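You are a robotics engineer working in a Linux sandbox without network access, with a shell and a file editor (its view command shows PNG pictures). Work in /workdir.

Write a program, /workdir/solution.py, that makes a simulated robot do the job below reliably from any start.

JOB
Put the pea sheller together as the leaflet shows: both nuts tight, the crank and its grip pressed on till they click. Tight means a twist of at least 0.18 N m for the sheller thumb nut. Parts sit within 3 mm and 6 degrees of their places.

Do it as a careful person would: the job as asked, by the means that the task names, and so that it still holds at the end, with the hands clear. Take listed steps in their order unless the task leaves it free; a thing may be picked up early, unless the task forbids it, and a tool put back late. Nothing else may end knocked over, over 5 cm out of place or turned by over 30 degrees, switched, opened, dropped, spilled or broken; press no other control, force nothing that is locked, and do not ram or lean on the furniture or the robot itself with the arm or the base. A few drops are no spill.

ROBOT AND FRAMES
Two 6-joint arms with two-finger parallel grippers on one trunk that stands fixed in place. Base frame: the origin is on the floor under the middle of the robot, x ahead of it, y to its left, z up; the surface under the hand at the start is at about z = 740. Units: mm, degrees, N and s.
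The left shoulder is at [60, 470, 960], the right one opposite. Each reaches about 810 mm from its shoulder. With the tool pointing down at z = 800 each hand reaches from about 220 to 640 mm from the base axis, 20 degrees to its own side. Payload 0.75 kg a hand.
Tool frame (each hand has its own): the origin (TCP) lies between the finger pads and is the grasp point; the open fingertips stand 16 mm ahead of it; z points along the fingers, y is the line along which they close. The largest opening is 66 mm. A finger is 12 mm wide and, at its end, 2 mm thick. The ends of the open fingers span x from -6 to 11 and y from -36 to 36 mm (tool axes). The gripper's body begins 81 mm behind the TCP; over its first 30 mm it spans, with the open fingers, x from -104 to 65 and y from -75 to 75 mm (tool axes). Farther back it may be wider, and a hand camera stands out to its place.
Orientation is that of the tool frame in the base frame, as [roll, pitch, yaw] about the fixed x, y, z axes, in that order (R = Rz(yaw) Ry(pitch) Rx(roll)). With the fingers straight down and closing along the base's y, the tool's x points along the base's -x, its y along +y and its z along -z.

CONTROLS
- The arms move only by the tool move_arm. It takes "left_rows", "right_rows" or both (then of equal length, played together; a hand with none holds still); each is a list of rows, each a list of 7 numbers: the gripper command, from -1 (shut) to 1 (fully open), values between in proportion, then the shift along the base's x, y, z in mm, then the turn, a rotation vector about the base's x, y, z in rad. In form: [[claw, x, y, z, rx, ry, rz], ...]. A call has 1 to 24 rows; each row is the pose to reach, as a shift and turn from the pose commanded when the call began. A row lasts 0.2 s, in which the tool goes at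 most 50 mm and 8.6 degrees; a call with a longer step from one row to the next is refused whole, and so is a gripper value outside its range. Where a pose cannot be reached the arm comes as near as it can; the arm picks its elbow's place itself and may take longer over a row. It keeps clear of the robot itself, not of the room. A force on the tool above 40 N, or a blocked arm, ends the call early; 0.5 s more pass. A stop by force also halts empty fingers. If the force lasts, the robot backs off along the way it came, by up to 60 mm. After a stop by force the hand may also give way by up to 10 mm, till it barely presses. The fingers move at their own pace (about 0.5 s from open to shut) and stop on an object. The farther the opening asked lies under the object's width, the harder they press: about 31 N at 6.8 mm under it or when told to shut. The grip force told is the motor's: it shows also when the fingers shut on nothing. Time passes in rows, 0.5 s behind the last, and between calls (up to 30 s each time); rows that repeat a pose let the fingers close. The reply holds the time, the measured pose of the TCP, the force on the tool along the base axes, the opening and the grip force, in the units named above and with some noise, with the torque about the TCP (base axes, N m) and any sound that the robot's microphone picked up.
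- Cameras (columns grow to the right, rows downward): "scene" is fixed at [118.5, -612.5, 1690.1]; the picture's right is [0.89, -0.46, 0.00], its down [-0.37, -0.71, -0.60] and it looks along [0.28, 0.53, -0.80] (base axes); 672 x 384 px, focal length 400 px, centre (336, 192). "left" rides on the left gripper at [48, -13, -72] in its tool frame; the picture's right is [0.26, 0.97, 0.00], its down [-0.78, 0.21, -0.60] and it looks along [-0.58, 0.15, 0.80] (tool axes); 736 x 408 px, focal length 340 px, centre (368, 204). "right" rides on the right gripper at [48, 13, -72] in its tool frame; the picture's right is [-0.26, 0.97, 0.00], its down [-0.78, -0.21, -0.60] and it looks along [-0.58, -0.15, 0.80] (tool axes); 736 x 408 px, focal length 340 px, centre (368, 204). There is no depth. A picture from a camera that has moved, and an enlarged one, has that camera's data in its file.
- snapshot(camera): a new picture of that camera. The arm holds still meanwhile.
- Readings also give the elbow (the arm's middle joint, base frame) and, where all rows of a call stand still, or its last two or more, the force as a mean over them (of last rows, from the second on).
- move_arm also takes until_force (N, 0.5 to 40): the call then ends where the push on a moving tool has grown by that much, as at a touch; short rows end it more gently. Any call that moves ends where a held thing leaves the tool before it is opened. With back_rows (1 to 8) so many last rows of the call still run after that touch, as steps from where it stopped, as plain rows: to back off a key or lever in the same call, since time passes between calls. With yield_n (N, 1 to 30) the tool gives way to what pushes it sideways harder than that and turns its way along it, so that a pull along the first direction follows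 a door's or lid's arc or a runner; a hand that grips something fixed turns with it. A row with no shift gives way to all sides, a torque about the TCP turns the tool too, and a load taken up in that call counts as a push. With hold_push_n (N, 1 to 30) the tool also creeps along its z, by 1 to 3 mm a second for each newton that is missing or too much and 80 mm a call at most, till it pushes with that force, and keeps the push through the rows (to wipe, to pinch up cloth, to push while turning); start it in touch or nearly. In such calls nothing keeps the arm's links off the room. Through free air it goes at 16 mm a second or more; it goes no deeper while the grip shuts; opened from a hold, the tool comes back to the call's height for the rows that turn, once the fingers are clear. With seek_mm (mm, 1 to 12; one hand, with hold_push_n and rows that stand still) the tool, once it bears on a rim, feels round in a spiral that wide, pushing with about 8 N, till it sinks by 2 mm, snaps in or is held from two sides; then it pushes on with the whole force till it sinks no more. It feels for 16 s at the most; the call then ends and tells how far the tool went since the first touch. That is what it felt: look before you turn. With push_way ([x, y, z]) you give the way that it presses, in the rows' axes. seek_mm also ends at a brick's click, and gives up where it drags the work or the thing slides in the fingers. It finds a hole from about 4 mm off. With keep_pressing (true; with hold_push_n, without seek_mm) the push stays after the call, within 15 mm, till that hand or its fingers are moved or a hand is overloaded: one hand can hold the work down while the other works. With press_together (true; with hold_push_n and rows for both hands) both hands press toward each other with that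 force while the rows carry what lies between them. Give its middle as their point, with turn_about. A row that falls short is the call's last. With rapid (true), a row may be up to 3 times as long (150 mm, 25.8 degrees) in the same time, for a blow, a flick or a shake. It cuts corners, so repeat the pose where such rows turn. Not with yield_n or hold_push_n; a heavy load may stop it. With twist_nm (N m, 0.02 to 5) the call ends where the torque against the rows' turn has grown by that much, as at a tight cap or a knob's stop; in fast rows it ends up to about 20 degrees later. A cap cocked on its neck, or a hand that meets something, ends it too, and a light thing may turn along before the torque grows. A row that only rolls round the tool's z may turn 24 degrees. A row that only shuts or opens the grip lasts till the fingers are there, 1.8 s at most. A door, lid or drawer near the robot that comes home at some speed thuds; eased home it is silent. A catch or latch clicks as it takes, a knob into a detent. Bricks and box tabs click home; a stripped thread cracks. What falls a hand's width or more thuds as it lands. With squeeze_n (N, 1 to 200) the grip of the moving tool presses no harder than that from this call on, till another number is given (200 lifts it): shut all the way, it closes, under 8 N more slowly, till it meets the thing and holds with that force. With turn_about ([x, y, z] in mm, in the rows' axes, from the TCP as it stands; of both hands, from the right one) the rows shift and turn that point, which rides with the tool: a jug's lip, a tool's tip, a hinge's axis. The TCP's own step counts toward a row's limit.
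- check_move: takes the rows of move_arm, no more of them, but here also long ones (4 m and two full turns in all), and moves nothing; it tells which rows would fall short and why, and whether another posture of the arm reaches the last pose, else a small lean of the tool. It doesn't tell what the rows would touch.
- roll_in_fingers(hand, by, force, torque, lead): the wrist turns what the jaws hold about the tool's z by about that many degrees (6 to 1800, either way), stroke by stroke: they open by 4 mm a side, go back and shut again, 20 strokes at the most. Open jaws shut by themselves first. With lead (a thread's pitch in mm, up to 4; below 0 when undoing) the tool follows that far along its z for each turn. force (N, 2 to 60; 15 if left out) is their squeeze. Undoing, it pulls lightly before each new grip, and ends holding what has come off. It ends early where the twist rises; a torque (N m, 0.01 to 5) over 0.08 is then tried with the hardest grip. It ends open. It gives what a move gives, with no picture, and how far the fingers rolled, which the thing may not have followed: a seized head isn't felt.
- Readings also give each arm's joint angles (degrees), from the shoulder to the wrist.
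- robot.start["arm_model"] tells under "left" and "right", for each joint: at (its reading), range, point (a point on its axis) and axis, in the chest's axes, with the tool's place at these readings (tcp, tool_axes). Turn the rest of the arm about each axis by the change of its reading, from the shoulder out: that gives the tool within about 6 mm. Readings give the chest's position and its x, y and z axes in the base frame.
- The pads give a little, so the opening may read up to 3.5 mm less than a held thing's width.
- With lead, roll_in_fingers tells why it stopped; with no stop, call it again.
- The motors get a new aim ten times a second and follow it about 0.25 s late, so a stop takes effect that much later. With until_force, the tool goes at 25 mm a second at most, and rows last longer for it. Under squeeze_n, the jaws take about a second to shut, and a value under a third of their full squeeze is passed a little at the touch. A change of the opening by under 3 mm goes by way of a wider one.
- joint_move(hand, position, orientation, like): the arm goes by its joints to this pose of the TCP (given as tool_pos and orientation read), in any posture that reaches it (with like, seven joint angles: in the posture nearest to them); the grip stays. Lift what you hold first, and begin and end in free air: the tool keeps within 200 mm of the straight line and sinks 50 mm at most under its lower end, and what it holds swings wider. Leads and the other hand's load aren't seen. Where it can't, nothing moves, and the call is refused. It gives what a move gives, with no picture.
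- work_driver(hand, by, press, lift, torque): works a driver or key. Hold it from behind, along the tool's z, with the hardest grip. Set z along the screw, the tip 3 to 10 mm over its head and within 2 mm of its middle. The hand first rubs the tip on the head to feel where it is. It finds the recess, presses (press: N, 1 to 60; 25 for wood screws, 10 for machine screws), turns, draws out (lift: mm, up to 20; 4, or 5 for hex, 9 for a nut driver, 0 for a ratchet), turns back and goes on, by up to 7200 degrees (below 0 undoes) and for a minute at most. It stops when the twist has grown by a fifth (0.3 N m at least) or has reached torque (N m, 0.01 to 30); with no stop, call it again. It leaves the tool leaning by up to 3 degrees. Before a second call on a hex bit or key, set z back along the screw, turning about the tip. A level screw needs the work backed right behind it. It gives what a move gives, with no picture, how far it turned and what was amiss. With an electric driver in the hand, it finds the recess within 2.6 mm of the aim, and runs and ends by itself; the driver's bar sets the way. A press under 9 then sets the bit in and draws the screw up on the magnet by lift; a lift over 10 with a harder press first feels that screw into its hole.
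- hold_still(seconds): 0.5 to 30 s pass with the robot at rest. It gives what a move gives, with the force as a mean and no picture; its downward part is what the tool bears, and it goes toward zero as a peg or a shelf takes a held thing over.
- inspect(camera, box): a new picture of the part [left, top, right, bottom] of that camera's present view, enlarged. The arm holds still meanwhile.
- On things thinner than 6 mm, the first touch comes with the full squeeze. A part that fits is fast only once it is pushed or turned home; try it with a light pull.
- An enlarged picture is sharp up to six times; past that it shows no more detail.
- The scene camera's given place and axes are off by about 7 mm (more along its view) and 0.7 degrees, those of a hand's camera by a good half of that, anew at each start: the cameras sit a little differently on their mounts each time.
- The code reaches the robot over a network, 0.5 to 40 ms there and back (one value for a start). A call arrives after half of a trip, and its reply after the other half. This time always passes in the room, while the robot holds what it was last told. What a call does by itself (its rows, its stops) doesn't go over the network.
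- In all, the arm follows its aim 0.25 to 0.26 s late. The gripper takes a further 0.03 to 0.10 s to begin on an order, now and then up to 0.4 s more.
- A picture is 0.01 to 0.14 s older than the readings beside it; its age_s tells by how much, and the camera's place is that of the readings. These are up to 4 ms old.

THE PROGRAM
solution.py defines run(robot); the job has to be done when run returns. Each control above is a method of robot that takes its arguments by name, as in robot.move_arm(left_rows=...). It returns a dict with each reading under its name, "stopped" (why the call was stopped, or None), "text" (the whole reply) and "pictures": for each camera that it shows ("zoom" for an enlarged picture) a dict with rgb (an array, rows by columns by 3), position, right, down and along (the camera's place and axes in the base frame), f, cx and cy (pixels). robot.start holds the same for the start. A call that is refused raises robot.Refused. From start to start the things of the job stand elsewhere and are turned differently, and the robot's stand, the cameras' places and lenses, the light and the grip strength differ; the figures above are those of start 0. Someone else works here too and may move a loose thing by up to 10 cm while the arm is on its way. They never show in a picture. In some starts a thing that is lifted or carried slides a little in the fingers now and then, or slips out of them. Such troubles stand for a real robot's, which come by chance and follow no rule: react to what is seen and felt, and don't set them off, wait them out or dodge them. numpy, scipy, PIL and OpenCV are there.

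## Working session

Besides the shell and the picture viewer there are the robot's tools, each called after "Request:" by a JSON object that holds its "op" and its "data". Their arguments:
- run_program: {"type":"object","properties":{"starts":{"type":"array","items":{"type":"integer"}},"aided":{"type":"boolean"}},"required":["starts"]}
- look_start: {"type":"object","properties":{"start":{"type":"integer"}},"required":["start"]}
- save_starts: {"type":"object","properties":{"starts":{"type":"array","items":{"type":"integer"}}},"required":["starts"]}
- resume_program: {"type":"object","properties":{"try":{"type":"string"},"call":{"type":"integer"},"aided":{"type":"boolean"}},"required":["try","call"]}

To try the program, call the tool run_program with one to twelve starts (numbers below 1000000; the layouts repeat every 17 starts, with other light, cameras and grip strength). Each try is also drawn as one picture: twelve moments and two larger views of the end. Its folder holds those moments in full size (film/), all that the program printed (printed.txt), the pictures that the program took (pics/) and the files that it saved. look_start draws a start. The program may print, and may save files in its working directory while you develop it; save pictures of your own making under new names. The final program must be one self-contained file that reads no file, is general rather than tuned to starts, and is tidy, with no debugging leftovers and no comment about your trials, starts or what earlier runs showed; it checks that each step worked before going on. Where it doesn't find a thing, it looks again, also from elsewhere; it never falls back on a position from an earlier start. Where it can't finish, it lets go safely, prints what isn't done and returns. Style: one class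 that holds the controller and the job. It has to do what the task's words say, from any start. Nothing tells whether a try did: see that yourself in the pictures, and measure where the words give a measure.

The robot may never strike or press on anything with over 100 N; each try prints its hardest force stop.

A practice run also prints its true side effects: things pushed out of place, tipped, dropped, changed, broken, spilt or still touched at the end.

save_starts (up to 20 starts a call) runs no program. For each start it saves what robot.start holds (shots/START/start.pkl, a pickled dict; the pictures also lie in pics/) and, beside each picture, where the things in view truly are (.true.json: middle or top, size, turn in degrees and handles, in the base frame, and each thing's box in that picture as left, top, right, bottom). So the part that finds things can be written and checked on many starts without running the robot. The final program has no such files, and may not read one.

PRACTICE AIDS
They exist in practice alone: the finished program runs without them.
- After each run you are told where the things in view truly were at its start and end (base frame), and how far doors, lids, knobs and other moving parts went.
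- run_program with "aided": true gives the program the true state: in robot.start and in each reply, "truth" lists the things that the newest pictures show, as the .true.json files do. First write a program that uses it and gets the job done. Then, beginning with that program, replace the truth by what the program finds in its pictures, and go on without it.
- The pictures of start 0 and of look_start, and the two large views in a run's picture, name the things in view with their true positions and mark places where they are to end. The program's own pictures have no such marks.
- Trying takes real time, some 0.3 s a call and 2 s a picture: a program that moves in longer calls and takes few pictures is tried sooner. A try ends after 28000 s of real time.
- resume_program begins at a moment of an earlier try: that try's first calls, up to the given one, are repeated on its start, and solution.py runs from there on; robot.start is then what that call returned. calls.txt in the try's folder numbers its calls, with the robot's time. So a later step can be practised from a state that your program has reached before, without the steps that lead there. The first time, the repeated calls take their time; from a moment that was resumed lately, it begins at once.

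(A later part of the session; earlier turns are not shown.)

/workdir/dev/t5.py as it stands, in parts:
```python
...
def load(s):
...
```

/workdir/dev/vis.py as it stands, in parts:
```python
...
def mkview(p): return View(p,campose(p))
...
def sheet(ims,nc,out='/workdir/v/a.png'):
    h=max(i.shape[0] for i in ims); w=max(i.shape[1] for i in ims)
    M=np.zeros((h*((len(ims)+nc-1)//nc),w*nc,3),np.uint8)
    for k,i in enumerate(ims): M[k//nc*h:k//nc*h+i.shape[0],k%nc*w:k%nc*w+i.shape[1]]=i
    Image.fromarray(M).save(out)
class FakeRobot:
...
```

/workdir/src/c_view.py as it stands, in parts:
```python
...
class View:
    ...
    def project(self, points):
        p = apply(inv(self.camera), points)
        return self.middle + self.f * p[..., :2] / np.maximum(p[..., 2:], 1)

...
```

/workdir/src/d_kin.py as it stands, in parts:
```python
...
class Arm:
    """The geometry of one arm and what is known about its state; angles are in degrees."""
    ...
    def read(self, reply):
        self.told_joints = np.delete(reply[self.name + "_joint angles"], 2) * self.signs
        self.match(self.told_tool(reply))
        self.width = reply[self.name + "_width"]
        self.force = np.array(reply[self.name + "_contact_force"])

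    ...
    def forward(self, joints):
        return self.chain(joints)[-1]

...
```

```bash
cd /workdir && cat src/e_arm.py src/f_plan.py
```

```text
# ---------------------------------------------------------------- the controller and the job

class Setback(Exception):
    """A step did not go as planned."""


class PeaSheller:
    """Moves the arms, keeps track of the things on the table, and does the job."""

    def __init__(self, robot):
        self.robot = robot
        self.arms = [Arm(name, robot.start) for name in ("left", "right")]
        self.frame = None
        self.things = []
        each_arm = np.r_[1, 0.5, 0.8, 2, 2, 3, np.radians([0.4, 0.4, 0.4]), 3, 3, 5, 2, 2, 1.5]
        self.doubt = np.diag(np.r_[each_arm, each_arm, np.zeros(6)] ** 2)
        self.reply = robot.start

    # ------------------------------------------------------------ moving

    def call(self, control, **arguments):
        self.reply = getattr(self.robot, control)(**arguments)
        for arm in self.arms:
            arm.read(self.reply)
        return self.reply

    def follow(self, arm, path, pace=1.0, free=True, **options):
        """Runs along joint positions, leading each joint by its friction; False if the robot stopped.

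        In free air, what a joint falls short by is taken as a lesson about its sag."""
        path = np.atleast_2d(path) - arm.offsets
        first = stuck = arm.told_joints
        ways = [np.zeros(6)]
        for joints in path:
            moving = np.abs(joints - stuck) > JERKINESS / 3
            ways.append(np.where(moving, np.sign(joints - stuck), ways[-1]))
            stuck = np.where(moving, joints, stuck)
        if not self.play(arm, np.vstack([arm.aim, path + arm.lead(path, np.array(ways[1:]))]), pace, **options):
            return False
        if free:
            trust = np.where(np.abs(path[-1] - first).max() > 8, 1.0, 0.7 * np.abs(ways[-1]))
            arm.sag = arm.sag + trust * (path[-1] - arm.told_joints)
        return True

    def play(self, arm, aims, pace=1.0, **options):
        """Sends a path of joint aims as rows of even length."""
        tools = arm.forward(aims)
        cosines = (np.einsum("nij,nij->n", tools[1:, :3, :3], tools[:-1, :3, :3]) - 1) / 2
        effort = np.max([np.linalg.norm(np.diff(tools[:, :3, 3], axis=0), axis=1) / 45,
                         np.degrees(np.arccos(np.clip(cosines, -1, 1))) / 7.8,
                         np.abs(np.diff(aims, axis=0)).max(1) / 9], axis=0)
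        done = np.r_[0, np.cumsum(effort + 1e-9)]
        marks = np.linspace(0, done[-1], 1 + int(np.ceil(done[-1] / pace)))[1:]
        steps = np.array([np.interp(marks, done, column) for column in aims.T]).T
        for chunk in np.array_split(steps, int(np.ceil(len(steps) / 24))):
            origin = arm.forward(arm.aim)
            rows = [[arm.claw, *(tool[:3, 3] - origin[:3, 3]), *rotvec(tool[:3, :3] @ origin[:3, :3].T)]
                    for tool in arm.forward(chunk)]
            self.call("move_arm", **{arm.name + "_rows": rows}, **options)
            arm.aim = chunk[-1]
            if self.reply["stopped"]:
                self.forget_aim(arm)
                return False
        return True

    @staticmethod
    def forget_aim(arm):
        arm.aim = arm.told_joints.copy()

    @staticmethod
    def between(start, end, step=8.0):
        """Poses on the straight way from one pose to another."""
        shift, twist = end[:3, 3] - start[:3, 3], rotvec(end[:3, :3] @ start[:3, :3].T)
        count = 1 + int(max(np.linalg.norm(shift) / step, np.degrees(np.linalg.norm(twist)) / 2.5))
        return [pose(start[:3, 3] + s * shift, rot(s * twist) @ start[:3, :3]) for s in np.linspace(0, 1, count + 1)[1:]]

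    @staticmethod
    def sweep(*corners):
        """Joint positions on the way through the given ones."""
        return np.vstack([np.linspace(a, b, 2 + int(np.abs(b - a).max() / 2))[1:] for a, b in zip(corners, corners[1:])])

    def straight(self, arm, tool, pace=1.0, free=True, **options):
        path = arm.trace(self.between(arm.tool, tool), arm.joints)
        if path is None:
            raise Setback("the arm can't follow a straight way")
        return self.follow(arm, path, pace, free, **options)

    def fingers(self, arm, width, **options):
        arm.claw = float(np.clip(2 * width / OPENING - 1, -1, 1))
        self.call("move_arm", **{arm.name + "_rows": [[arm.claw, 0, 0, 0, 0, 0, 0]]}, **options)

    # ------------------------------------------------------------ looking

    def look(self, arm, point=None, field=None):
        """A picture from a hand; with point and field, enlarged to show that many mm round the point."""
        if point is None:
            picture = self.robot.snapshot(camera=arm.name)["pictures"][arm.name]
        else:
            whole = View(self.robot.start["pictures"][arm.name], arm.tool @ arm.mount)
            half = whole.size / 2 * np.clip(field * whole.scale(point) / whole.size[1], 1 / 6, 1)
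            middle = np.clip(whole.project(point), half, whole.size - half)
            corners = [int(round(v)) for v in (*(middle - half), *(middle + half))]
            picture = self.robot.inspect(camera=arm.name, box=corners)["pictures"]["zoom"]
        return self.view(arm, picture)

    def view(self, arm, picture):
        arm.match(shifted(arm.told_camera(picture), -arm.told_bias) @ inv(arm.told_mount))
        view = View(picture, arm.tool @ arm.mount)
        view.fingers = [(finger_shape(round(arm.width, 1)), arm.tool)]
        return view

    def learn(self, sensitivity, noise, belief, fit):
        """Kalman update of joint offsets, camera mounts and the frame's pose from one fit."""
        expected = sensitivity @ self.doubt @ sensitivity.T + noise
        gain = self.doubt @ sensitivity.T @ np.linalg.inv(expected)
        change = gain @ offset(belief, fit.pose)
        self.doubt -= gain @ (expected - np.linalg.inv(fit.information + np.linalg.inv(expected))) @ gain.T
        self.doubt = (self.doubt + self.doubt.T) / 2
        for arm in self.arms:
            joints, mount, shoulder = np.split(change[arm.errors], (6, 12))
            arm.offsets, arm.mount, arm.shoulder = arm.offsets + joints, nudge(arm.mount, mount), arm.shoulder + shoulder
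        if self.frame is not None:
            self.frame = nudge(self.frame, change[30:])

    def calibrate_mount(self, arm, view):
        """Finds where the camera really sits on the hand, from the fingers in its picture."""
        shape, tool = view.fingers[0]
        sensitivity = np.zeros((6, 36))
        sensitivity[:, arm.errors][:, 6:12] = -adjoint(arm.mount)
        noise = spread(0.2, 0.25)
        covariance = sensitivity @ self.doubt @ sensitivity.T + noise
        guesses = [view.slide(shape, shifted(tool, depth * view.camera[:3, 2]), 10, fingers=False)[0]
                   for depth in range(-15, 16, 3)]
        fits = [view.fit(shape, guess, covariance, prior=tool, reach=3, rounds=12, fingers=False) for guess in guesses]
        best = max(fits, key=lambda fit: fit.score)
        if best.score > 0.3:
            self.learn(sensitivity, noise, tool, best)
        return best

    def sight_frame(self, arm, view, others=(), least=0.42):
        """Fits the frame in a picture and learns from it; gives its pose as that picture has it."""
        from_camera = -adjoint(inv(self.frame) @ view.camera)
        sensitivity = np.zeros((6, 36))
        sensitivity[:, arm.errors] = from_camera @ np.c_[adjoint(inv(arm.mount)) @ arm.jacobian(arm.joints), np.eye(6),
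                                                         np.r_[np.zeros((3, 3)), view.camera[:3, :3].T]]
        sensitivity[:, 30:] = np.eye(6)
        noise = from_camera @ spread(0.1, 0.3) @ from_camera.T
        covariance = sensitivity @ self.doubt @ sensitivity.T + noise
        reach = 3 * np.sqrt(np.trace(covariance[3:, 3:]))
        guess = self.frame if reach < 3 else view.slide(FRAME, self.frame, reach, others)[0]
        fit = view.fit(FRAME, guess, covariance, others, self.frame, *((2.5, 9) if reach < 8 else (9, 18)))
        if fit.score >= least:
            self.learn(sensitivity, noise, self.frame, fit)
        return fit

    def doubt_frame(self, degrees, mm):
        """The frame may have slid on the table."""
        self.doubt[32:35, 32:35] += np.diag([np.radians(degrees), mm, mm]) ** 2

    def viewpoint(self, arm, point, direction, distance, roll, pixel=(368, 130)):
        """The tool pose from which the camera sees a point along a direction, at that pixel."""
        ray = unit(np.r_[(np.array(pixel) - (368, 204)) / 340, 1])
        level = turn(Z, roll) @ np.diag([-1., 1, -1]) @ arm.mount[:3, :3]
        return pose(point - unit(direction) * distance, swing(level @ ray, direction) @ level) @ inv(arm.mount)

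    def settle(self, arm, tool, spot=(0, 0, 10), way=Z, across=0.6, along=1.5, degrees=1.0, tries=8):
        """Corrects in free air till a spot of the hand is where that tool pose puts it.

        Each try moves only those joints that gain more than their jerks are likely to cost."""
        lengthwise = np.outer(way, way)
        weights = np.zeros((6, 6))
        weights[:3, :3] = np.degrees(1) / degrees * np.eye(3)
        weights[3:, 3:] = (lengthwise / along + (np.eye(3) - lengthwise) / across) @ tool[:3, :3]
        weights = weights @ adjoint(pose(-np.asarray(spot, float)))
        for attempt in range(tries + 1):
            gap = weights @ offset(arm.tool, tool)
            miss = max(np.linalg.norm(gap[:3]), np.linalg.norm(gap[3:]))
            if miss < 1 + 0.05 * attempt or attempt == tries:
                return miss < 2
            effect, best = weights @ arm.jacobian(arm.joints), (np.inf, None)
            for chosen in list(itertools.product((0, 1), repeat=6))[1:]:
                some = effect * chosen
                step = np.linalg.solve(some.T @ some + 0.05 * np.eye(6), some.T @ gap)
                cost = np.sum((some @ step - gap) ** 2) + 0.5 * np.sum((some * JERKINESS) ** 2)
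                best = min(best, (cost, step), key=lambda pair: pair[0])
            if not self.follow(arm, arm.joints + best[1], 0.3):
                raise Setback("the arm was stopped: " + self.reply["stopped"])

    # ------------------------------------------------------------ keeping clear

    @property
    def table(self):
        return 740.0 if self.frame is None else self.frame[2, 3]

    def bodies(self, without=()):
        """Shape and pose of everything that stands in the way."""
        carried = [arm.load for arm in self.arms]
        known = [(thing.shape, thing.pose) for thing in self.things
                 if thing.pose is not None and thing not in without and thing not in carried]
        return known + ([] if self.frame is None or FRAME in without else [(FRAME, self.frame)])

    @staticmethod
    def arm_balls(arm, joints, width):
        """Centres and radii of balls that cover an arm in each of several postures."""
        chain = arm.chain(joints)
        balls = hand_balls(width)
        tool, elbow, wrist = chain[-1], chain[1][:, None, :3, 3], chain[3][:, None, :3, 3]
        centres = balls[:, :3] @ np.swapaxes(tool[:, :3, :3], 1, 2) + tool[:, None, :3, 3]
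        forearm = elbow + np.linspace(0, 0.85, 6)[:, None] * (wrist - elbow)
        return np.concatenate([centres, forearm], 1), np.r_[balls[:, 3], np.full(6, 45)]

    def room(self, centres, radii, bodies, enough=30.0):
        """The least distance from each set of balls to the table and the bodies."""
        least = np.minimum((centres[..., 2] - radii).min(1) - self.table, enough)
        for shape, place in bodies:
            local = ((centres - place[:3, 3]) @ place[:3, :3])
            outside = np.linalg.norm(np.maximum(np.abs(local - shape.centre) - (shape.high - shape.centre), 0), axis=2)
            rows, columns = np.nonzero(outside - radii < least[:, None])
            for part in np.array_split(np.arange(len(rows)), 1 + len(rows) // 20000) if len(rows) else ():
                r, c = rows[part], columns[part]
                np.minimum.at(least, r, np.maximum(shape.distance(local[r, c]), outside[r, c]) - radii[c])
        return least

    def clearance(self, arm, joints, width=None, without=(), load=True, enough=30.0):
        """How far the arm, with what it carries, stays from everything else in each posture."""
        joints = np.atleast_2d(joints)
        centres, radii = self.arm_balls(arm, joints, arm.width if width is None else width)
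        if load and arm.load is not None:
            points = apply(arm.hold, arm.load.shape.points[::1 + len(arm.load.shape.points) // 200])
            tools = arm.forward(joints)
            centres = np.concatenate([centres, points @ np.swapaxes(tools[:, :3, :3], 1, 2) + tools[:, None, :3, 3]], 1)
            radii = np.r_[radii, np.zeros(len(points))]
        least = self.room(centres, radii, self.bodies(without), enough)
        other = self.other(arm)
        theirs, their_radii = self.arm_balls(other, other.joints[None], other.width)
        ours, big = (radii > 3) | (np.arange(len(radii)) % 12 == 0), (their_radii > 3) | (np.arange(len(their_radii)) % 12 == 0)
        gaps = np.linalg.norm(centres[:, ours, None] - theirs[0, big], axis=3) - radii[ours, None] - their_radii[big]
        return np.minimum(least, gaps.min((1, 2)) - 15)

    def other(self, arm):
        return self.arms[arm is self.arms[0]]

    def raised(self, arm, joints, height):
        """The posture with the tool lifted to a height, drawn in toward the shoulder where need be."""
        tool = arm.forward(joints)
        if tool[2, 3] >= height:
            return joints
        inward = unit((arm.shoulder - tool[:3, 3]) * (1, 1, 0))
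        for back in range(0, 200, 20):
            lifted = arm.inverse(shifted(tool, Z * (height - tool[2, 3]) + back * inward), joints[3])
            if arm.slack(lifted) > -2 and np.abs(lifted - joints).max() < 80:
                return lifted
        return joints - (0, (height - tool[2, 3]) / 8, 0, 0, 0, 0)

    def route(self, arm, goal, wanted=18.0):
        """Joint positions on a clear way to a posture, lifting the hand as far as that needs."""
        start, best = arm.joints, (-np.inf, None)
        ends = self.clearance(arm, [start, goal])
        ways = [[start, self.raised(arm, start, self.table + h), self.raised(arm, goal, self.table + h), goal]
                for h in (0, 70, 120, 170, 220, 280, 350)]
        random = np.random.default_rng(0)
        for k in range(40):
            corners = ways[k] if k < len(ways) else list(ways[random.integers(2, len(ways))])
            if k >= len(ways):
                middle = (corners[1] + corners[2]) / 2 + random.normal(size=6) * (15, 15, 15, 20, 20, 20) - (0, 10, 0, 0, 0, 0)
                corners.insert(2, np.clip(middle, LOWEST + (0, 0, 20, 0, 0, 0), HIGHEST))
            path = self.sweep(*corners)
            tips = arm.forward(path)[:, :3, 3]
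            needed = np.min([np.full(len(path), wanted),
                             *(end - 1.5 + 0.12 * np.linalg.norm(tips - tip, axis=1)
                               for end, tip in zip(ends, tips[[0, -1]]))], axis=0)
            spare = (self.clearance(arm, path, enough=wanted + 1) - needed).min()
            if spare >= 0:
                return path
            best = max(best, (spare, path), key=lambda pair: pair[0])
        if best[0] < -wanted / 2:
            raise Setback("no clear way for the arm")
        return best[1]

    def travel(self, arm, goal, pace=1.0):
        if not self.follow(arm, self.route(arm, goal), pace):
            raise Setback("the arm was stopped: " + self.reply["stopped"])

    def park(self, arm):
        """Takes an arm out of the way, over its own side of the table."""
        tool = pose((300, 430 * arm.side, self.table + 290), np.diag([-1., 1, -1]))
        self.travel(arm, arm.inverse(tool))

    def lookout(self, arm, point, distance, slant=25.0, azimuth=None, without=()):
        """A reachable, clear posture in which the camera sees a point from about that distance."""
        rays = [turn(Z, a) @ turn(Y, -s) @ -Z for s in (10, 25, 40, 55) for a in range(0, 360, 30)]
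        options = [(ray, roll) for ray in rays for roll in range(0, 360, 30)]
        tools = np.array([self.viewpoint(arm, point, ray, distance, roll) for ray, roll in options])
        joints = arm.inverse(tools)
        costs = np.abs(joints - arm.joints) @ (0.3, 0.3, 0.2, 0.2, 0.2, 0.15) + 20 * (np.abs(joints[:, 4]) < 15)
        for k, (ray, _) in enumerate(options):
            wish = abs(angle(ray, -Z) - slant) if azimuth is None else angle(ray, turn(Z, azimuth) @ turn(Y, -slant) @ -Z)
            costs[k] += 3 * wish
        order = [k for k in np.argsort(costs) if arm.slack(joints[k]) > 3]
        for k in order[:150]:
            if self.clearance(arm, joints[k])[0] > 25:
                return joints[k]
        return None
```

```bash
cd /workdir && cat dev/dbg.py dev/e4.py dev/vis.py build.py dev/mont.py
```

```text
import pickle, time, traceback
np.set_printoptions(precision=2,suppress=True,linewidth=200)
OUT=open('o.txt','w')
def log(*a): print(*a,file=OUT,flush=True)
DEG=np.array([57.3,57.3,57.3,1,1,1])
def light(v): return dict(pic=dict(rgb=v.rgb,f=v.f,cx=v.middle[0]+.5,cy=v.middle[1]+.5),camera=v.camera,tool=v.fingers[0][1])
MOVES=[]
_follow=PeaSheller.follow
def follow(self,arm,path,pace=1.0,free=True,**o):
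    q0=arm.joints; a0=arm.aim.copy(); r=_follow(self,arm,path,pace,free,**o); path=np.atleast_2d(path)
    MOVES.append(dict(h=arm.name,q0=q0,a0=a0,path=path,q1=arm.joints,a1=arm.aim.copy(),off=arm.offsets,free=free,load=arm.load.name if arm.load else None,force=arm.force,t=self.reply['t'],sent=self.sent))
    return r
PeaSheller.follow=follow
_play=PeaSheller.play
def play(self,arm,aims,pace=1.0,**o):
    self.sent=aims[-1]; return _play(self,arm,aims,pace,**o)
PeaSheller.play=play
def dump(name,x): pickle.dump(x,open(name+".pkl","wb"))
def run(robot):
    j=PeaSheller(robot); L,R=j.arms; shots=[]
    try:
        for a in j.arms: j.calibrate_mount(a,j.view(a,robot.start['pictures'][a.name]))
        t=[t for t in robot.start['truth'] if t['name']=='sheller frame'][0]
        j.frame=pose((*t['centre'][:2],740),turn(Z,t['yaw'])); j.doubt[30:,30:]=spread([.05,.05,3],[8,8,1])
        j.things.append(Thing('leaflet',Shape(box((680,900),(-400,500),(740,1070)),50),pose()))
        j.things.append(Thing('stuff',Shape(box((250,900),(-700,700),(740,800)),50),pose()))
        j.park(R); seen={}
        for a in (L,R):
            for az,sl,d in ((-30,40,320),(-100,35,280),(30,30,280),(170,15,290)):
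                q=j.lookout(a,apply(j.frame,(0,0,60)),d,sl,az*a.side)
                if q is None: log('none'); continue
                j.travel(a,q); v=j.look(a); d=light(v); f=j.sight_frame(a,v); shots.append(dict(d,kind='frame',h=a.name,score=f.score,q=a.told_joints))
                log(a.name,round(f.score,2),a.offsets,offset(a.told_mount,a.mount)*DEG,a.shoulder,j.frame[:3,3],heading(j.frame[:3,0]))
            for x,y,sl in ((360,110,12),(590,110,30),(600,330,28),(600,550,28),(360,550,10),(360,330,10)):
                P=np.array([x,y*a.side+50,740.]); away=heading(P-a.shoulder)*.5
                for more in (0,8,16,24):
                    q=a.inverse(j.viewpoint(a,P,turn(Z,away)@turn(Y,-sl-more)@-Z,370,away-10*a.side))
                    if a.slack(q)>3: break
                else: log('unreachable',x,y); continue
                j.travel(a,q); v=j.look(a); shots.append(dict(light(v),kind='survey',h=a.name))
                truth=robot.hold_still(seconds=.5).get('truth',[]); a.read(j.reply)
                for t in truth:
                    P=np.array(t['centre']); key=(t['name'],*t['centre']); px=v.project(P); shots[-1].setdefault('truth',[]).append(t)
                    if max(t['size'])>190 or seen.get(key,0)>=2 or not ((px>25)&(px<v.size-25)).all() or not v.unhidden(P[None],())[0] or v.scale(P)<.75: continue
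                    seen[key]=seen.get(key,0)+1; shots.append(dict(light(j.look(a,P,max(t['size'])*.9+45)),kind='zoom',h=a.name,thing=t))
            j.park(a)
        a=L; rng=np.random.default_rng(1); T0=pose((380,150,960),turn(Y,-10)@np.diag([-1.,1,-1])); j.travel(a,a.inverse(T0))
        for k in range(6):
            T=shifted(T0,rng.normal(size=3)*(4,4,0)); j.straight(a,shifted(T,(0,0,25))); j.straight(a,T,.5); e0=a.tool[:3,3]-T[:3,3]; n=len(MOVES); j.settle(a,T); e1=a.tool[:3,3]-T[:3,3]; n=len(MOVES)-n
            j.straight(a,shifted(T,(0,0,-6)),.2,False); log('settle',e0,n,e1,a.tool[:3,3]-T[:3,3])
    except Exception: log(traceback.format_exc())
    dump('shots',shots); dump('moves',MOVES); dump('state',dict(frame=j.frame,arms=[a.__dict__ for a in j.arms]))
import os; os.environ['OMP_NUM_THREADS']='1'
import pickle,sys,json,glob,time
for _f in sorted(glob.glob('/workdir/src/*.py'))[:1]: pass
exec(compile(''.join(open(f).read() for f in sorted(glob.glob('/workdir/src/*.py'))),'/workdir/solution.py','exec'))
np.set_printoptions(precision=2,suppress=True,linewidth=170)
from PIL import Image
def campose(p): return pose(p['position'],orthonormal(np.array([p['right'],p['down'],p['along']]).T))
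def mkview(p): return View(p,campose(p))
def draw(v,items,others=(),sc=1,flip=True,crop=None,txt=None,gain=1):
    im=cv2.resize(np.clip(v.rgb*float(gain),0,255).astype(np.uint8),None,fx=sc,fy=sc,interpolation=cv2.INTER_CUBIC if sc>=1 else cv2.INTER_AREA).copy()
    cols=[(255,0,0),(0,255,0),(255,255,0),(255,0,255),(0,255,255)]
    for k,(s,T) in enumerate(items):
        P,t,w=v.visible(s,T,[o for o in list(others)+list(items) if o[1] is not T],most=5000,fingers=False)
        for u in v.project(apply(T,P)): cv2.circle(im,tuple((((u+.5)*sc-.5)*16).astype(int)),12,cols[k%5],-1,cv2.LINE_AA,4)
    if crop is not None:
        s,T=items[0]; c=(v.project(apply(T,s.centre))*sc).astype(int); im=cv2.getRectSubPix(im,crop,(float(np.clip(c[0],crop[0]/2,max(crop[0]/2,im.shape[1]-crop[0]/2))),float(np.clip(c[1],crop[1]/2,max(crop[1]/2,im.shape[0]-crop[1]/2)))))
    if flip: im=im[::-1,::-1].copy()
    if txt: cv2.putText(im,txt,(3,14),0,0.5,(255,255,255),1,cv2.LINE_AA)
    return im
def sheet(ims,nc,out='/workdir/v/a.png'):
    h=max(i.shape[0] for i in ims); w=max(i.shape[1] for i in ims)
    M=np.zeros((h*((len(ims)+nc-1)//nc),w*nc,3),np.uint8)
    for k,i in enumerate(ims): M[k//nc*h:k//nc*h+i.shape[0],k%nc*w:k%nc*w+i.shape[1]]=i
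    Image.fromarray(M).save(out)
class FakeRobot:
    def __init__(s,n): s.start=pickle.load(open(f'/workdir/shots/{n}/start.pkl','rb'))
import sys,glob
src=''.join(open(f).read() for f in sorted(glob.glob('/workdir/src/*.py')))
for f in sys.argv[1:]: src+='\n\n'+open(f).read()
open('/workdir/solution.py','w').write(src); compile(src,'s','exec'); print(src.count('\n'),'lines')
import sys
from PIL import Image, ImageDraw
out=sys.argv[1]; nc=int(sys.argv[2]); sc=float(sys.argv[3]); fs=sys.argv[4:]
ims=[Image.open(f).convert('RGB') for f in fs]
ims=[i.resize((int(i.width*sc),int(i.height*sc)),Image.LANCZOS) for i in ims]
w=max(i.width for i in ims); h=max(i.height for i in ims)
M=Image.new('RGB',(w*nc,h*((len(ims)+nc-1)//nc)))
for k,i in enumerate(ims):
    ImageDraw.Draw(i).text((2,2),fs[k].split('/')[-1],fill=(255,255,0))
    M.paste(i,(k%nc*w,k//nc*h))
M.save(out)
```

View /workdir/runs/013_start8/film.png

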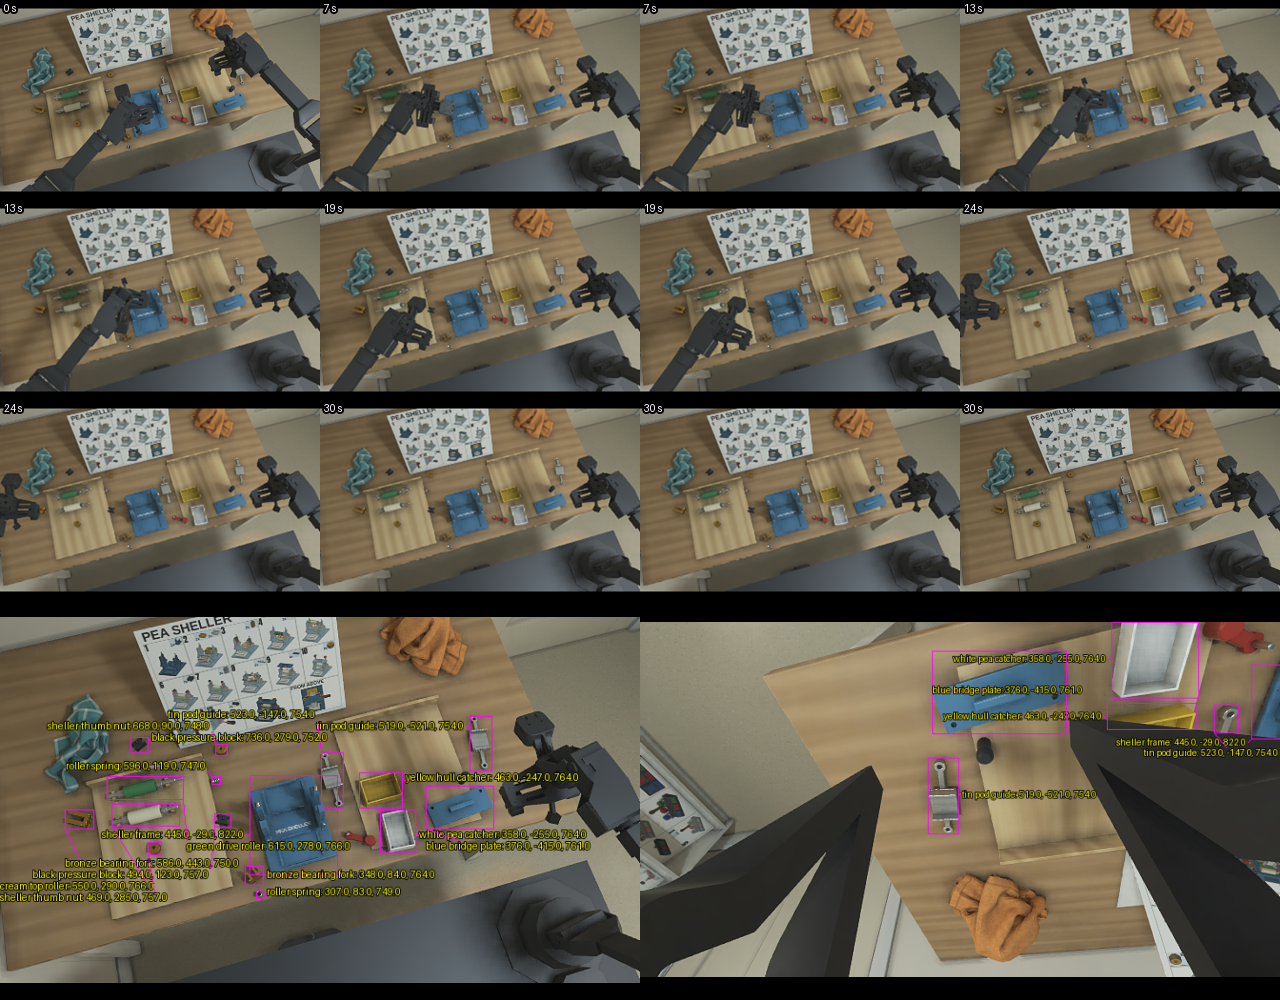

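```bash
cd /workdir && ls runs/013_start8 runs/013_start8/film; cat runs/013_start8/calls.txt | tail; python3 -c "
import json,glob
for f in sorted(glob.glob('shots/8/pics/*.true.json'))[:1]:
    d=json.load(open(f)); print(f); print(json.dumps(d)[:4000])
"
```

```text
runs/013_start8:
calls.txt
film
film.png
moves.pkl
o.txt
pics
printed.txt
shots.pkl
solution.py
state.pkl

runs/013_start8/film:
00_0s.png
01_7s.png
02_7s.png
03_13s.png
04_13s.png
05_19s.png
06_19s.png
07_24s.png
08_24s.png
09_30s.png
10_30s.png
11_30s.png
27 24.5 s move_arm
28 24.5 s snapshot
29 25.5 s hold_still
30 25.5 s inspect
31 25.6 s inspect
32 25.6 s inspect
33 27.2 s move_arm
34 27.2 s snapshot
35 28.2 s hold_still
36 29.7 s move_arm
shots/8/pics/000_left.true.json
{"time_s": 0.0, "things": [{"name": "sheller frame", "centre": [445.0, -29.0, 822.0], "size": [156.0, 204.0, 165.0], "yaw": -89.0, "tilt": 0, "foot_top_z": [740.0, 905.0], "box": [63, 0, 375, 278]}, {"name": "bronze bearing fork", "centre": [348.0, 84.0, 764.0], "size": [20.0, 30.0, 49.0], "yaw": -158.0, "tilt": 0, "foot_top_z": [740.0, 789.0], "box": [397, 28, 446, 74]}, {"name": "black pressure block", "centre": [736.0, 279.0, 752.0], "size": [20.0, 30.0, 24.0], "yaw": -151.0, "tilt": 0, "foot_top_z": [740.0, 764.0], "box": [426, 334, 448, 353]}, {"name": "roller spring", "centre": [596.0, 119.0, 747.0], "size": [13.0, 13.0, 18.0], "yaw": 4.0, "tilt": 90, "foot_top_z": [740.0, 753.0], "box": [358, 254, 374, 267]}, {"name": "tin pod guide", "centre": [519.0, -521.0, 754.0], "size": [139.0, 40.0, 29.0], "yaw": -9.0, "tilt": 0, "foot_top_z": [740.0, 769.0]}, {"name": "bronze bearing fork", "centre": [586.0, 443.0, 750.0], "size": [20.0, 30.0, 49.0], "yaw": 61.0, "tilt": 90, "foot_top_z": [740.0, 760.0]}, {"name": "black pressure block",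 "centre": [494.0, 123.0, 757.0], "size": [20.0, 30.0, 24.0], "yaw": -23.0, "tilt": 20, "foot_top_z": [740.0, 775.0], "box": [382, 183, 417, 219]}, {"name": "roller spring", "centre": [307.0, 83.0, 749.0], "size": [13.0, 13.0, 18.0], "yaw": -58.0, "tilt": 0, "foot_top_z": [740.0, 757.0]}, {"name": "tin pod guide", "centre": [523.0, -147.0, 754.0], "size": [139.0, 40.0, 29.0], "yaw": 179.0, "tilt": 0, "foot_top_z": [740.0, 769.0], "box": [106, 82, 130, 99]}, {"name": "white pea catcher", "centre": [358.0, -255.0, 764.0], "size": [85.0, 58.0, 30.0], "yaw": 176.0, "tilt": 0, "foot_top_z": [749.0, 779.0]}, {"name": "yellow hull catcher", "centre": [463.0, -247.0, 764.0], "size": [85.0, 58.0, 30.0], "yaw": -90.0, "tilt": 0, "foot_top_z": [749.0, 779.0], "box": [0, 30, 49, 117]}, {"name": "green drive roller", "centre": [615.0, 278.0, 766.0], "size": [30.0, 30.0, 176.0], "yaw": -179.0, "tilt": 90, "foot_top_z": [751.0, 781.0], "box": [414, 290, 476, 317]}, {"name": "cream top roller", "centre": [550.0, 290.0, 766.0], "size": [30.0, 30.0, 152.0], "yaw": -169.0, "tilt": 90, "foot_top_z": [751.0, 781.0], "box": [453, 259, 543, 293]}, {"name": "blue bridge plate", "centre": [376.0, -415.0, 761.0], "size": [148.0, 55.0, 24.0], "yaw": -86.0, "tilt": 0, "foot_top_z": [749.0, 773.0]}, {"name": "sheller thumb nut", "centre": [469.0, 285.0, 757.0], "size": [26.0, 26.0, 17.0], "yaw": -46.0, "tilt": 0, "foot_top_z": [749.0, 766.0]}, {"name": "sheller thumb nut", "centre": [668.0, 90.0, 748.0], "size": [26.0, 26.0, 17.0], "yaw": 5.0, "tilt": 0, "foot_top_z": [740.0, 757.0], "box": [318, 285, 339, 305]}]}
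```

```bash
cd /workdir && cat > /tmp/a.py <<'E'
exec(open('/workdir/dev/vis.py').read())
S=pickle.load(open('runs/013_start8/shots.pkl','rb')); M=pickle.load(open('runs/013_start8/moves.pkl','rb'))
st=pickle.load(open('runs/013_start8/state.pkl','rb'))
a=Arm('left',FakeRobot(8).start)
for m in M[-3:]: print(m['q0'],m['q1'],m['path'][-1],a.forward(m['q1'])[:3,3],a.forward(m['path'][-1])[:3,3],m['force'])
ims=[s['pic']['rgb'][::-1,::-1] for s in S if s['kind']!='zoom']
sheet([cv2.resize(i,None,fx=.7,fy=.7) for i in ims],3)
E
python3 /tmp/a.py
```

```text
[-34.4   23.54  70.7   -0.49  80.58  -8.03] [-10.76  11.28  85.85  -1.7   78.89   5.56] [-10.5   11.62  86.47  -1.88  78.43   5.71] [ 480.07  384.32 1006.22] [ 479.65  385.82 1000.4 ] [5.5 0.  1.4]
[-10.71  11.22  86.    -1.69  78.81   5.53] [14.68 13.75 84.15 -3.46 80.17 20.4 ] [16.09 13.45 83.89 -2.73 79.79 20.89] [482.   568.3  996.79] [ 480.89  581.71 1000.4 ] [ -4.5 -11.    0.7]
[14.68 13.75 84.15 -3.46 80.17 20.4 ] [17.15  3.62 94.25 -2.24 90.12 23.89] [ 23.54  -2.39 100.88   0.69  96.38  22.26] [ 394.68  565.2  1016.98] [ 327.22  589.08 1024.92] [-3.1 -1.  -0.7]
```

View /workdir/v/a.png

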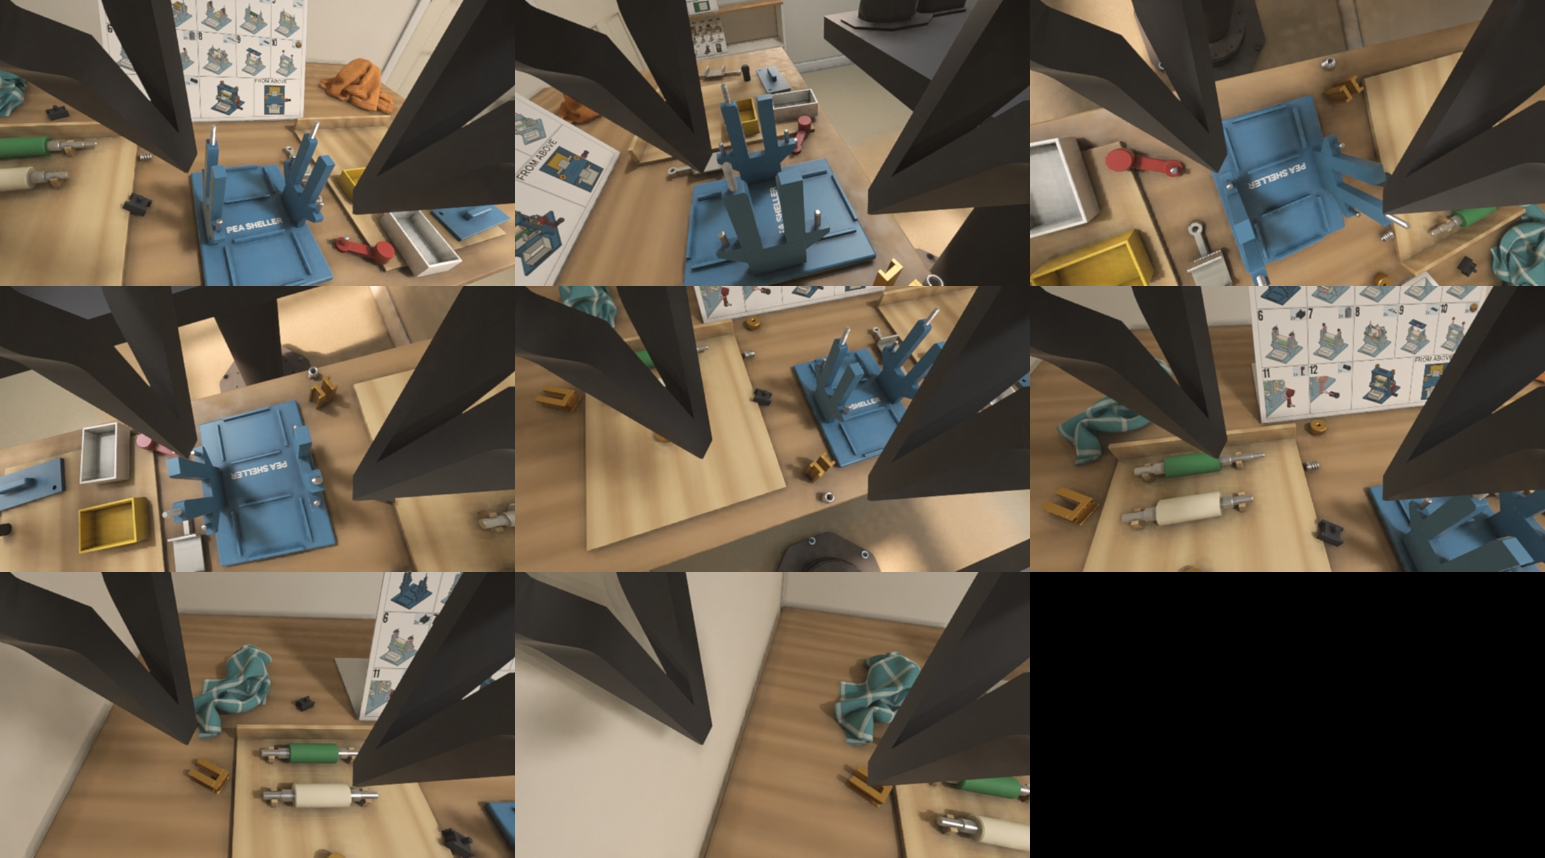

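```bash
cd /workdir && python3 dev/mont.py v/a.png 3 0.9 $(for i in 0 1 2 3 4 5 6 7 8; do echo shots/$i/pics/000_scene.png; done) && python3 dev/mont.py v/b.png 3 0.9 $(for i in 9 10 11 12 13 14 15 16; do echo shots/$i/pics/000_scene.png; done)
```

```text
(no output)
```

View /workdir/v/a.png

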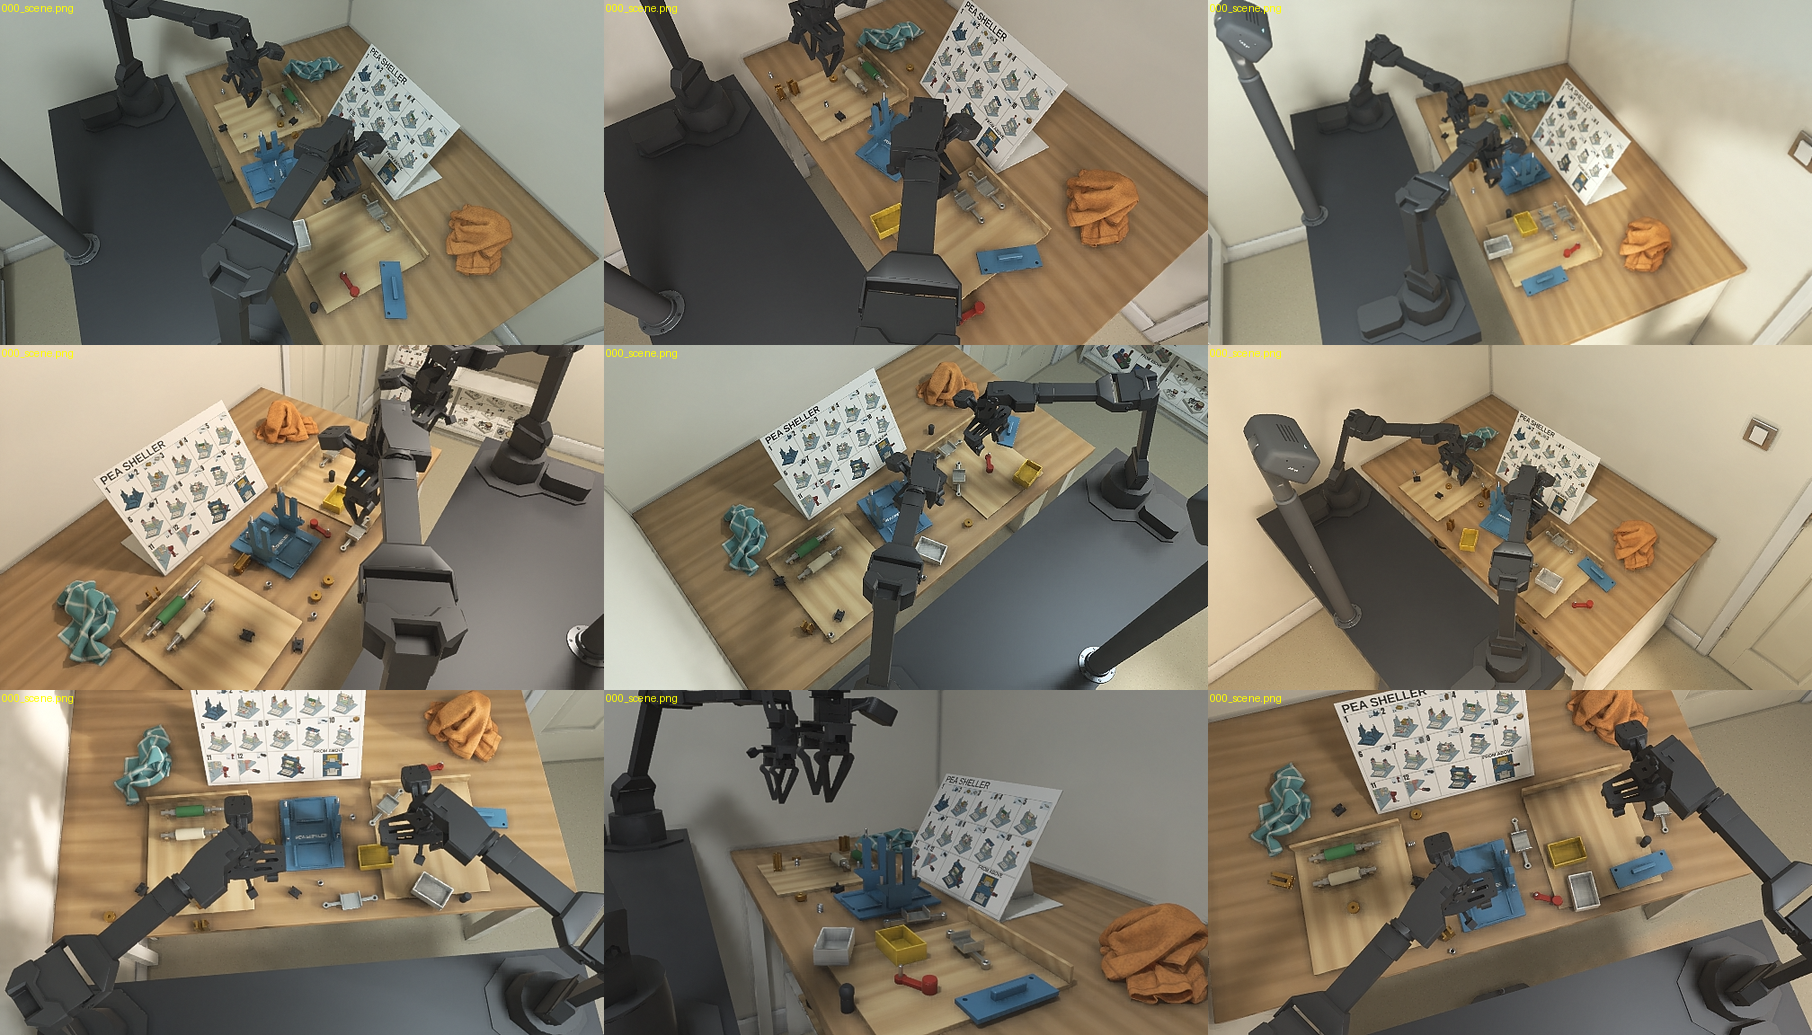

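View /workdir/v/b.png

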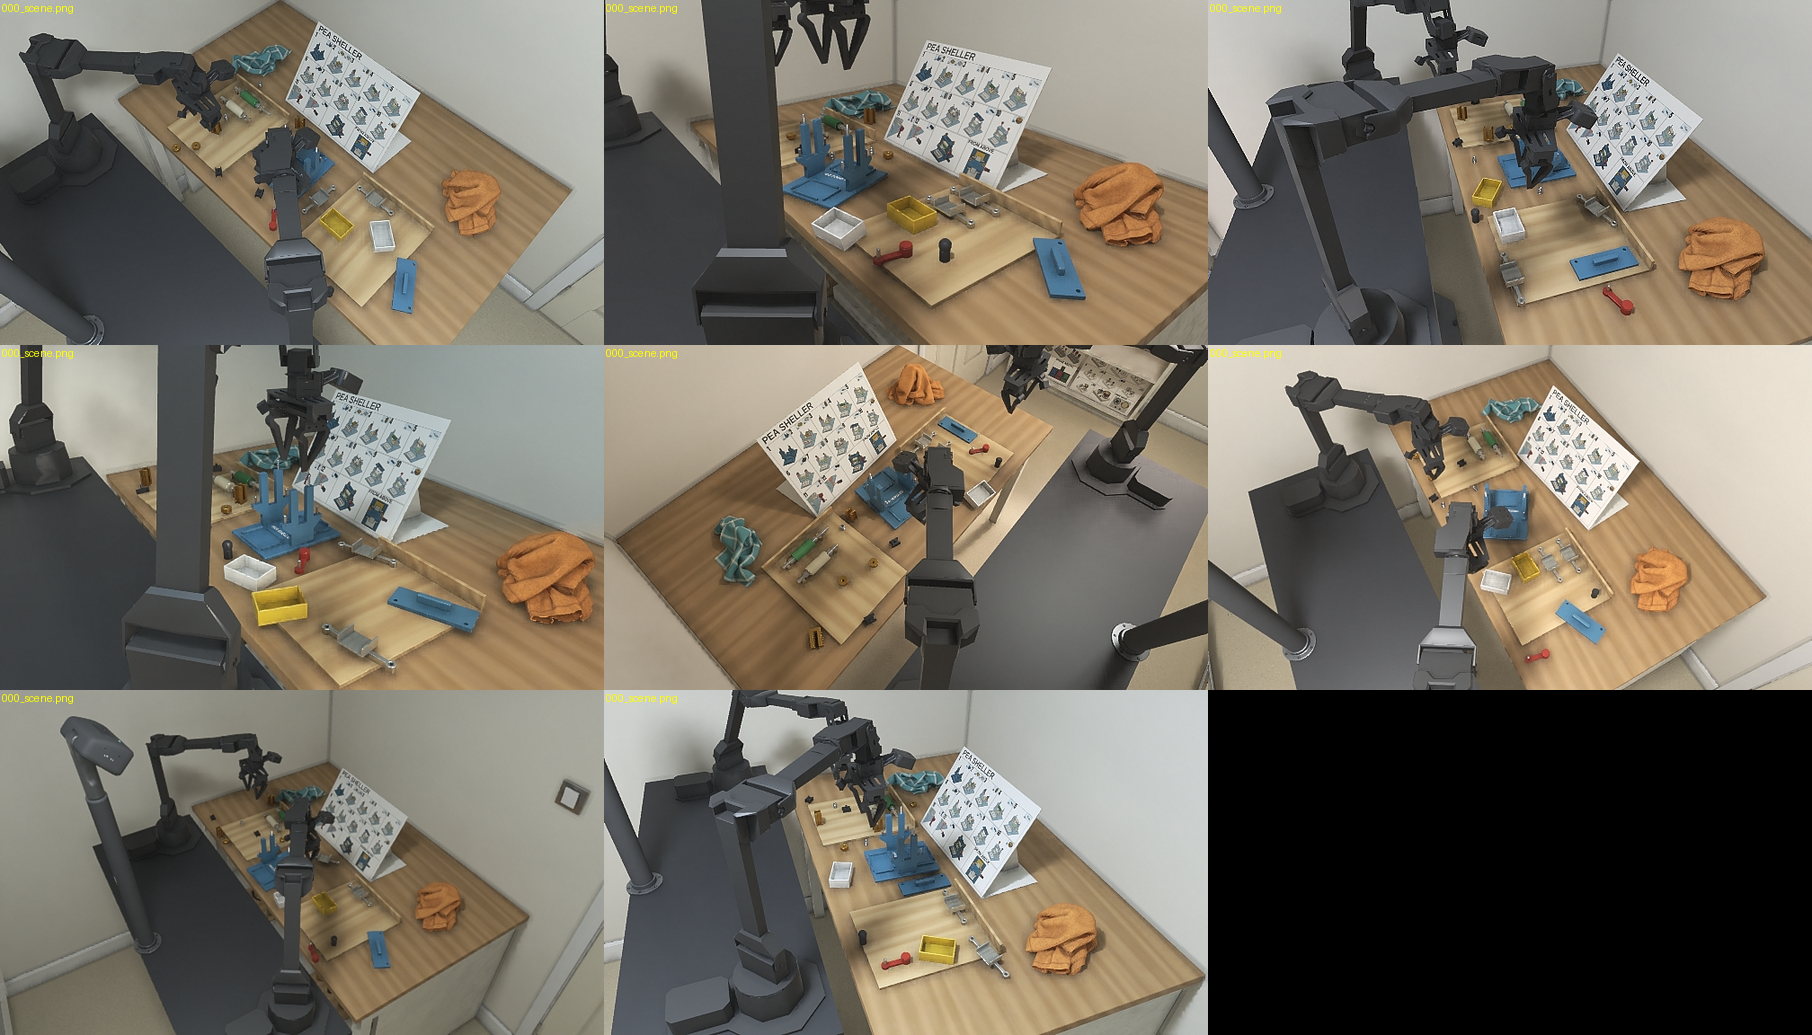

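```bash
cd /workdir && cat > /tmp/a.py <<'E'
exec(open('/workdir/dev/vis.py').read())
ims=[]
for n in (0,2,3,4,6,8,9,13,14):
    p=FakeRobot(n).start['pictures']['scene']; v=mkview(p)
    xs=np.arange(1150,150,-3.); ys=np.arange(1000,-850,-3.)
    P=np.stack([*np.meshgrid(xs,ys,indexing='ij'),np.full((len(xs),len(ys)),740.)],-1)
    uv=v.project(P).astype(np.float32); im=cv2.remap(v.rgb,uv,None,cv2.INTER_CUBIC).copy()
    for x in range(200,1150,100): cv2.line(im,(0,int((1150-x)/3)),(8,int((1150-x)/3)),(255,0,0)); cv2.putText(im,str(x),(9,int((1150-x)/3)+4),0,.3,(255,0,0))
    for y in range(-800,1000,100):
        cv2.putText(im,str(y//100),(int((1000-y)/3)-3,330),0,.3,(255,0,0))
        for x in range(200,1150,100): im[int((1150-x)/3),int((1000-y)/3)]=(255,0,0)
    cv2.putText(im,str(n),(40,20),0,.6,(255,0,0),2)
    ims.append(im)
sheet(ims,3)
E
python3 /tmp/a.py; python3 - <<'E'
import json,glob
seen=set()
for f in glob.glob('/workdir/shots/*/pics/*.true.json'):
    for t in json.load(open(f))['things']:
        if t['name'] not in seen: seen.add(t['name']); print(t)
import pickle
S=pickle.load(open('/workdir/runs/013_start10/shots.pkl','rb'))
for s in S:
    for t in s.get('truth',[]):
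        if t['name'] not in seen: seen.add(t['name']); print(t)
E
```

```text
{'name': 'sheller frame', 'centre': [535.0, 75.0, 822.0], 'size': [156.0, 204.0, 165.0], 'yaw': -90.0, 'tilt': 0, 'foot_top_z': [740.0, 905.0], 'box': [256, 157, 357, 261]}
{'name': 'bronze bearing fork', 'centre': [565.0, 185.0, 755.0], 'size': [20.0, 30.0, 49.0], 'yaw': 4.0, 'tilt': 90, 'foot_top_z': [740.0, 770.0], 'box': [259, 231, 279, 256]}
{'name': 'black pressure block', 'centre': [426.0, 338.0, 761.0], 'size': [20.0, 30.0, 24.0], 'yaw': -77.0, 'tilt': 0, 'foot_top_z': [749.0, 773.0], 'box': [266, 315, 284, 331]}
{'name': 'roller spring', 'centre': [326.0, 208.0, 749.0], 'size': [13.0, 13.0, 18.0], 'yaw': -88.0, 'tilt': 0, 'foot_top_z': [740.0, 757.0], 'box': [346, 297, 353, 306]}
{'name': 'tin pod guide', 'centre': [362.0, -71.0, 761.0], 'size': [139.0, 40.0, 29.0], 'yaw': 85.0, 'tilt': 6, 'foot_top_z': [740.0, 783.0], 'box': [379, 191, 412, 231]}
{'name': 'white pea catcher', 'centre': [346.0, -385.0, 762.0], 'size': [85.0, 58.0, 30.0], 'yaw': 124.0, 'tilt': 7, 'foot_top_z': [740.0, 783.0]}
{'name': 'yellow hull catcher', 'centre': [468.0, -155.0, 764.0], 'size': [85.0, 58.0, 30.0], 'yaw': -90.0, 'tilt': 0, 'foot_top_z': [749.0, 779.0], 'box': [359, 155, 385, 189]}
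{'name': 'green drive roller', 'centre': [615.0, 378.0, 766.0], 'size': [30.0, 30.0, 176.0], 'yaw': 180.0, 'tilt': 90, 'foot_top_z': [751.0, 781.0], 'box': [162, 262, 224, 325]}
{'name': 'cream top roller', 'centre': [550.0, 390.0, 766.0], 'size': [30.0, 30.0, 152.0], 'yaw': -180.0, 'tilt': 90, 'foot_top_z': [751.0, 781.0], 'box': [184, 282, 239, 341]}
{'name': 'blue bridge plate', 'centre': [457.0, -363.0, 761.0], 'size': [148.0, 55.0, 24.0], 'yaw': 77.0, 'tilt': 0, 'foot_top_z': [749.0, 773.0], 'box': [396, 139, 406, 148]}
{'name': 'sheller thumb nut', 'centre': [350.0, 160.0, 748.0], 'size': [26.0, 26.0, 17.0], 'yaw': -27.0, 'tilt': 0, 'foot_top_z': [740.0, 757.0], 'box': [346, 273, 358, 286]}
{'name': 'sheller crank', 'centre': [575.0, -410.0, 763.0], 'size': [74.0, 24.0, 28.0], 'yaw': 18.0, 'tilt': 0, 'foot_top_z': [749.0, 777.0], 'box': [395, 269, 415, 287]}
{'name': 'black crank grip', 'centre': [329.0, 10.0, 760.0], 'size': [22.0, 22.0, 40.0], 'yaw': 53.0, 'tilt': 0, 'foot_top_z': [740.0, 780.0], 'box': [247, 217, 259, 239]}
```

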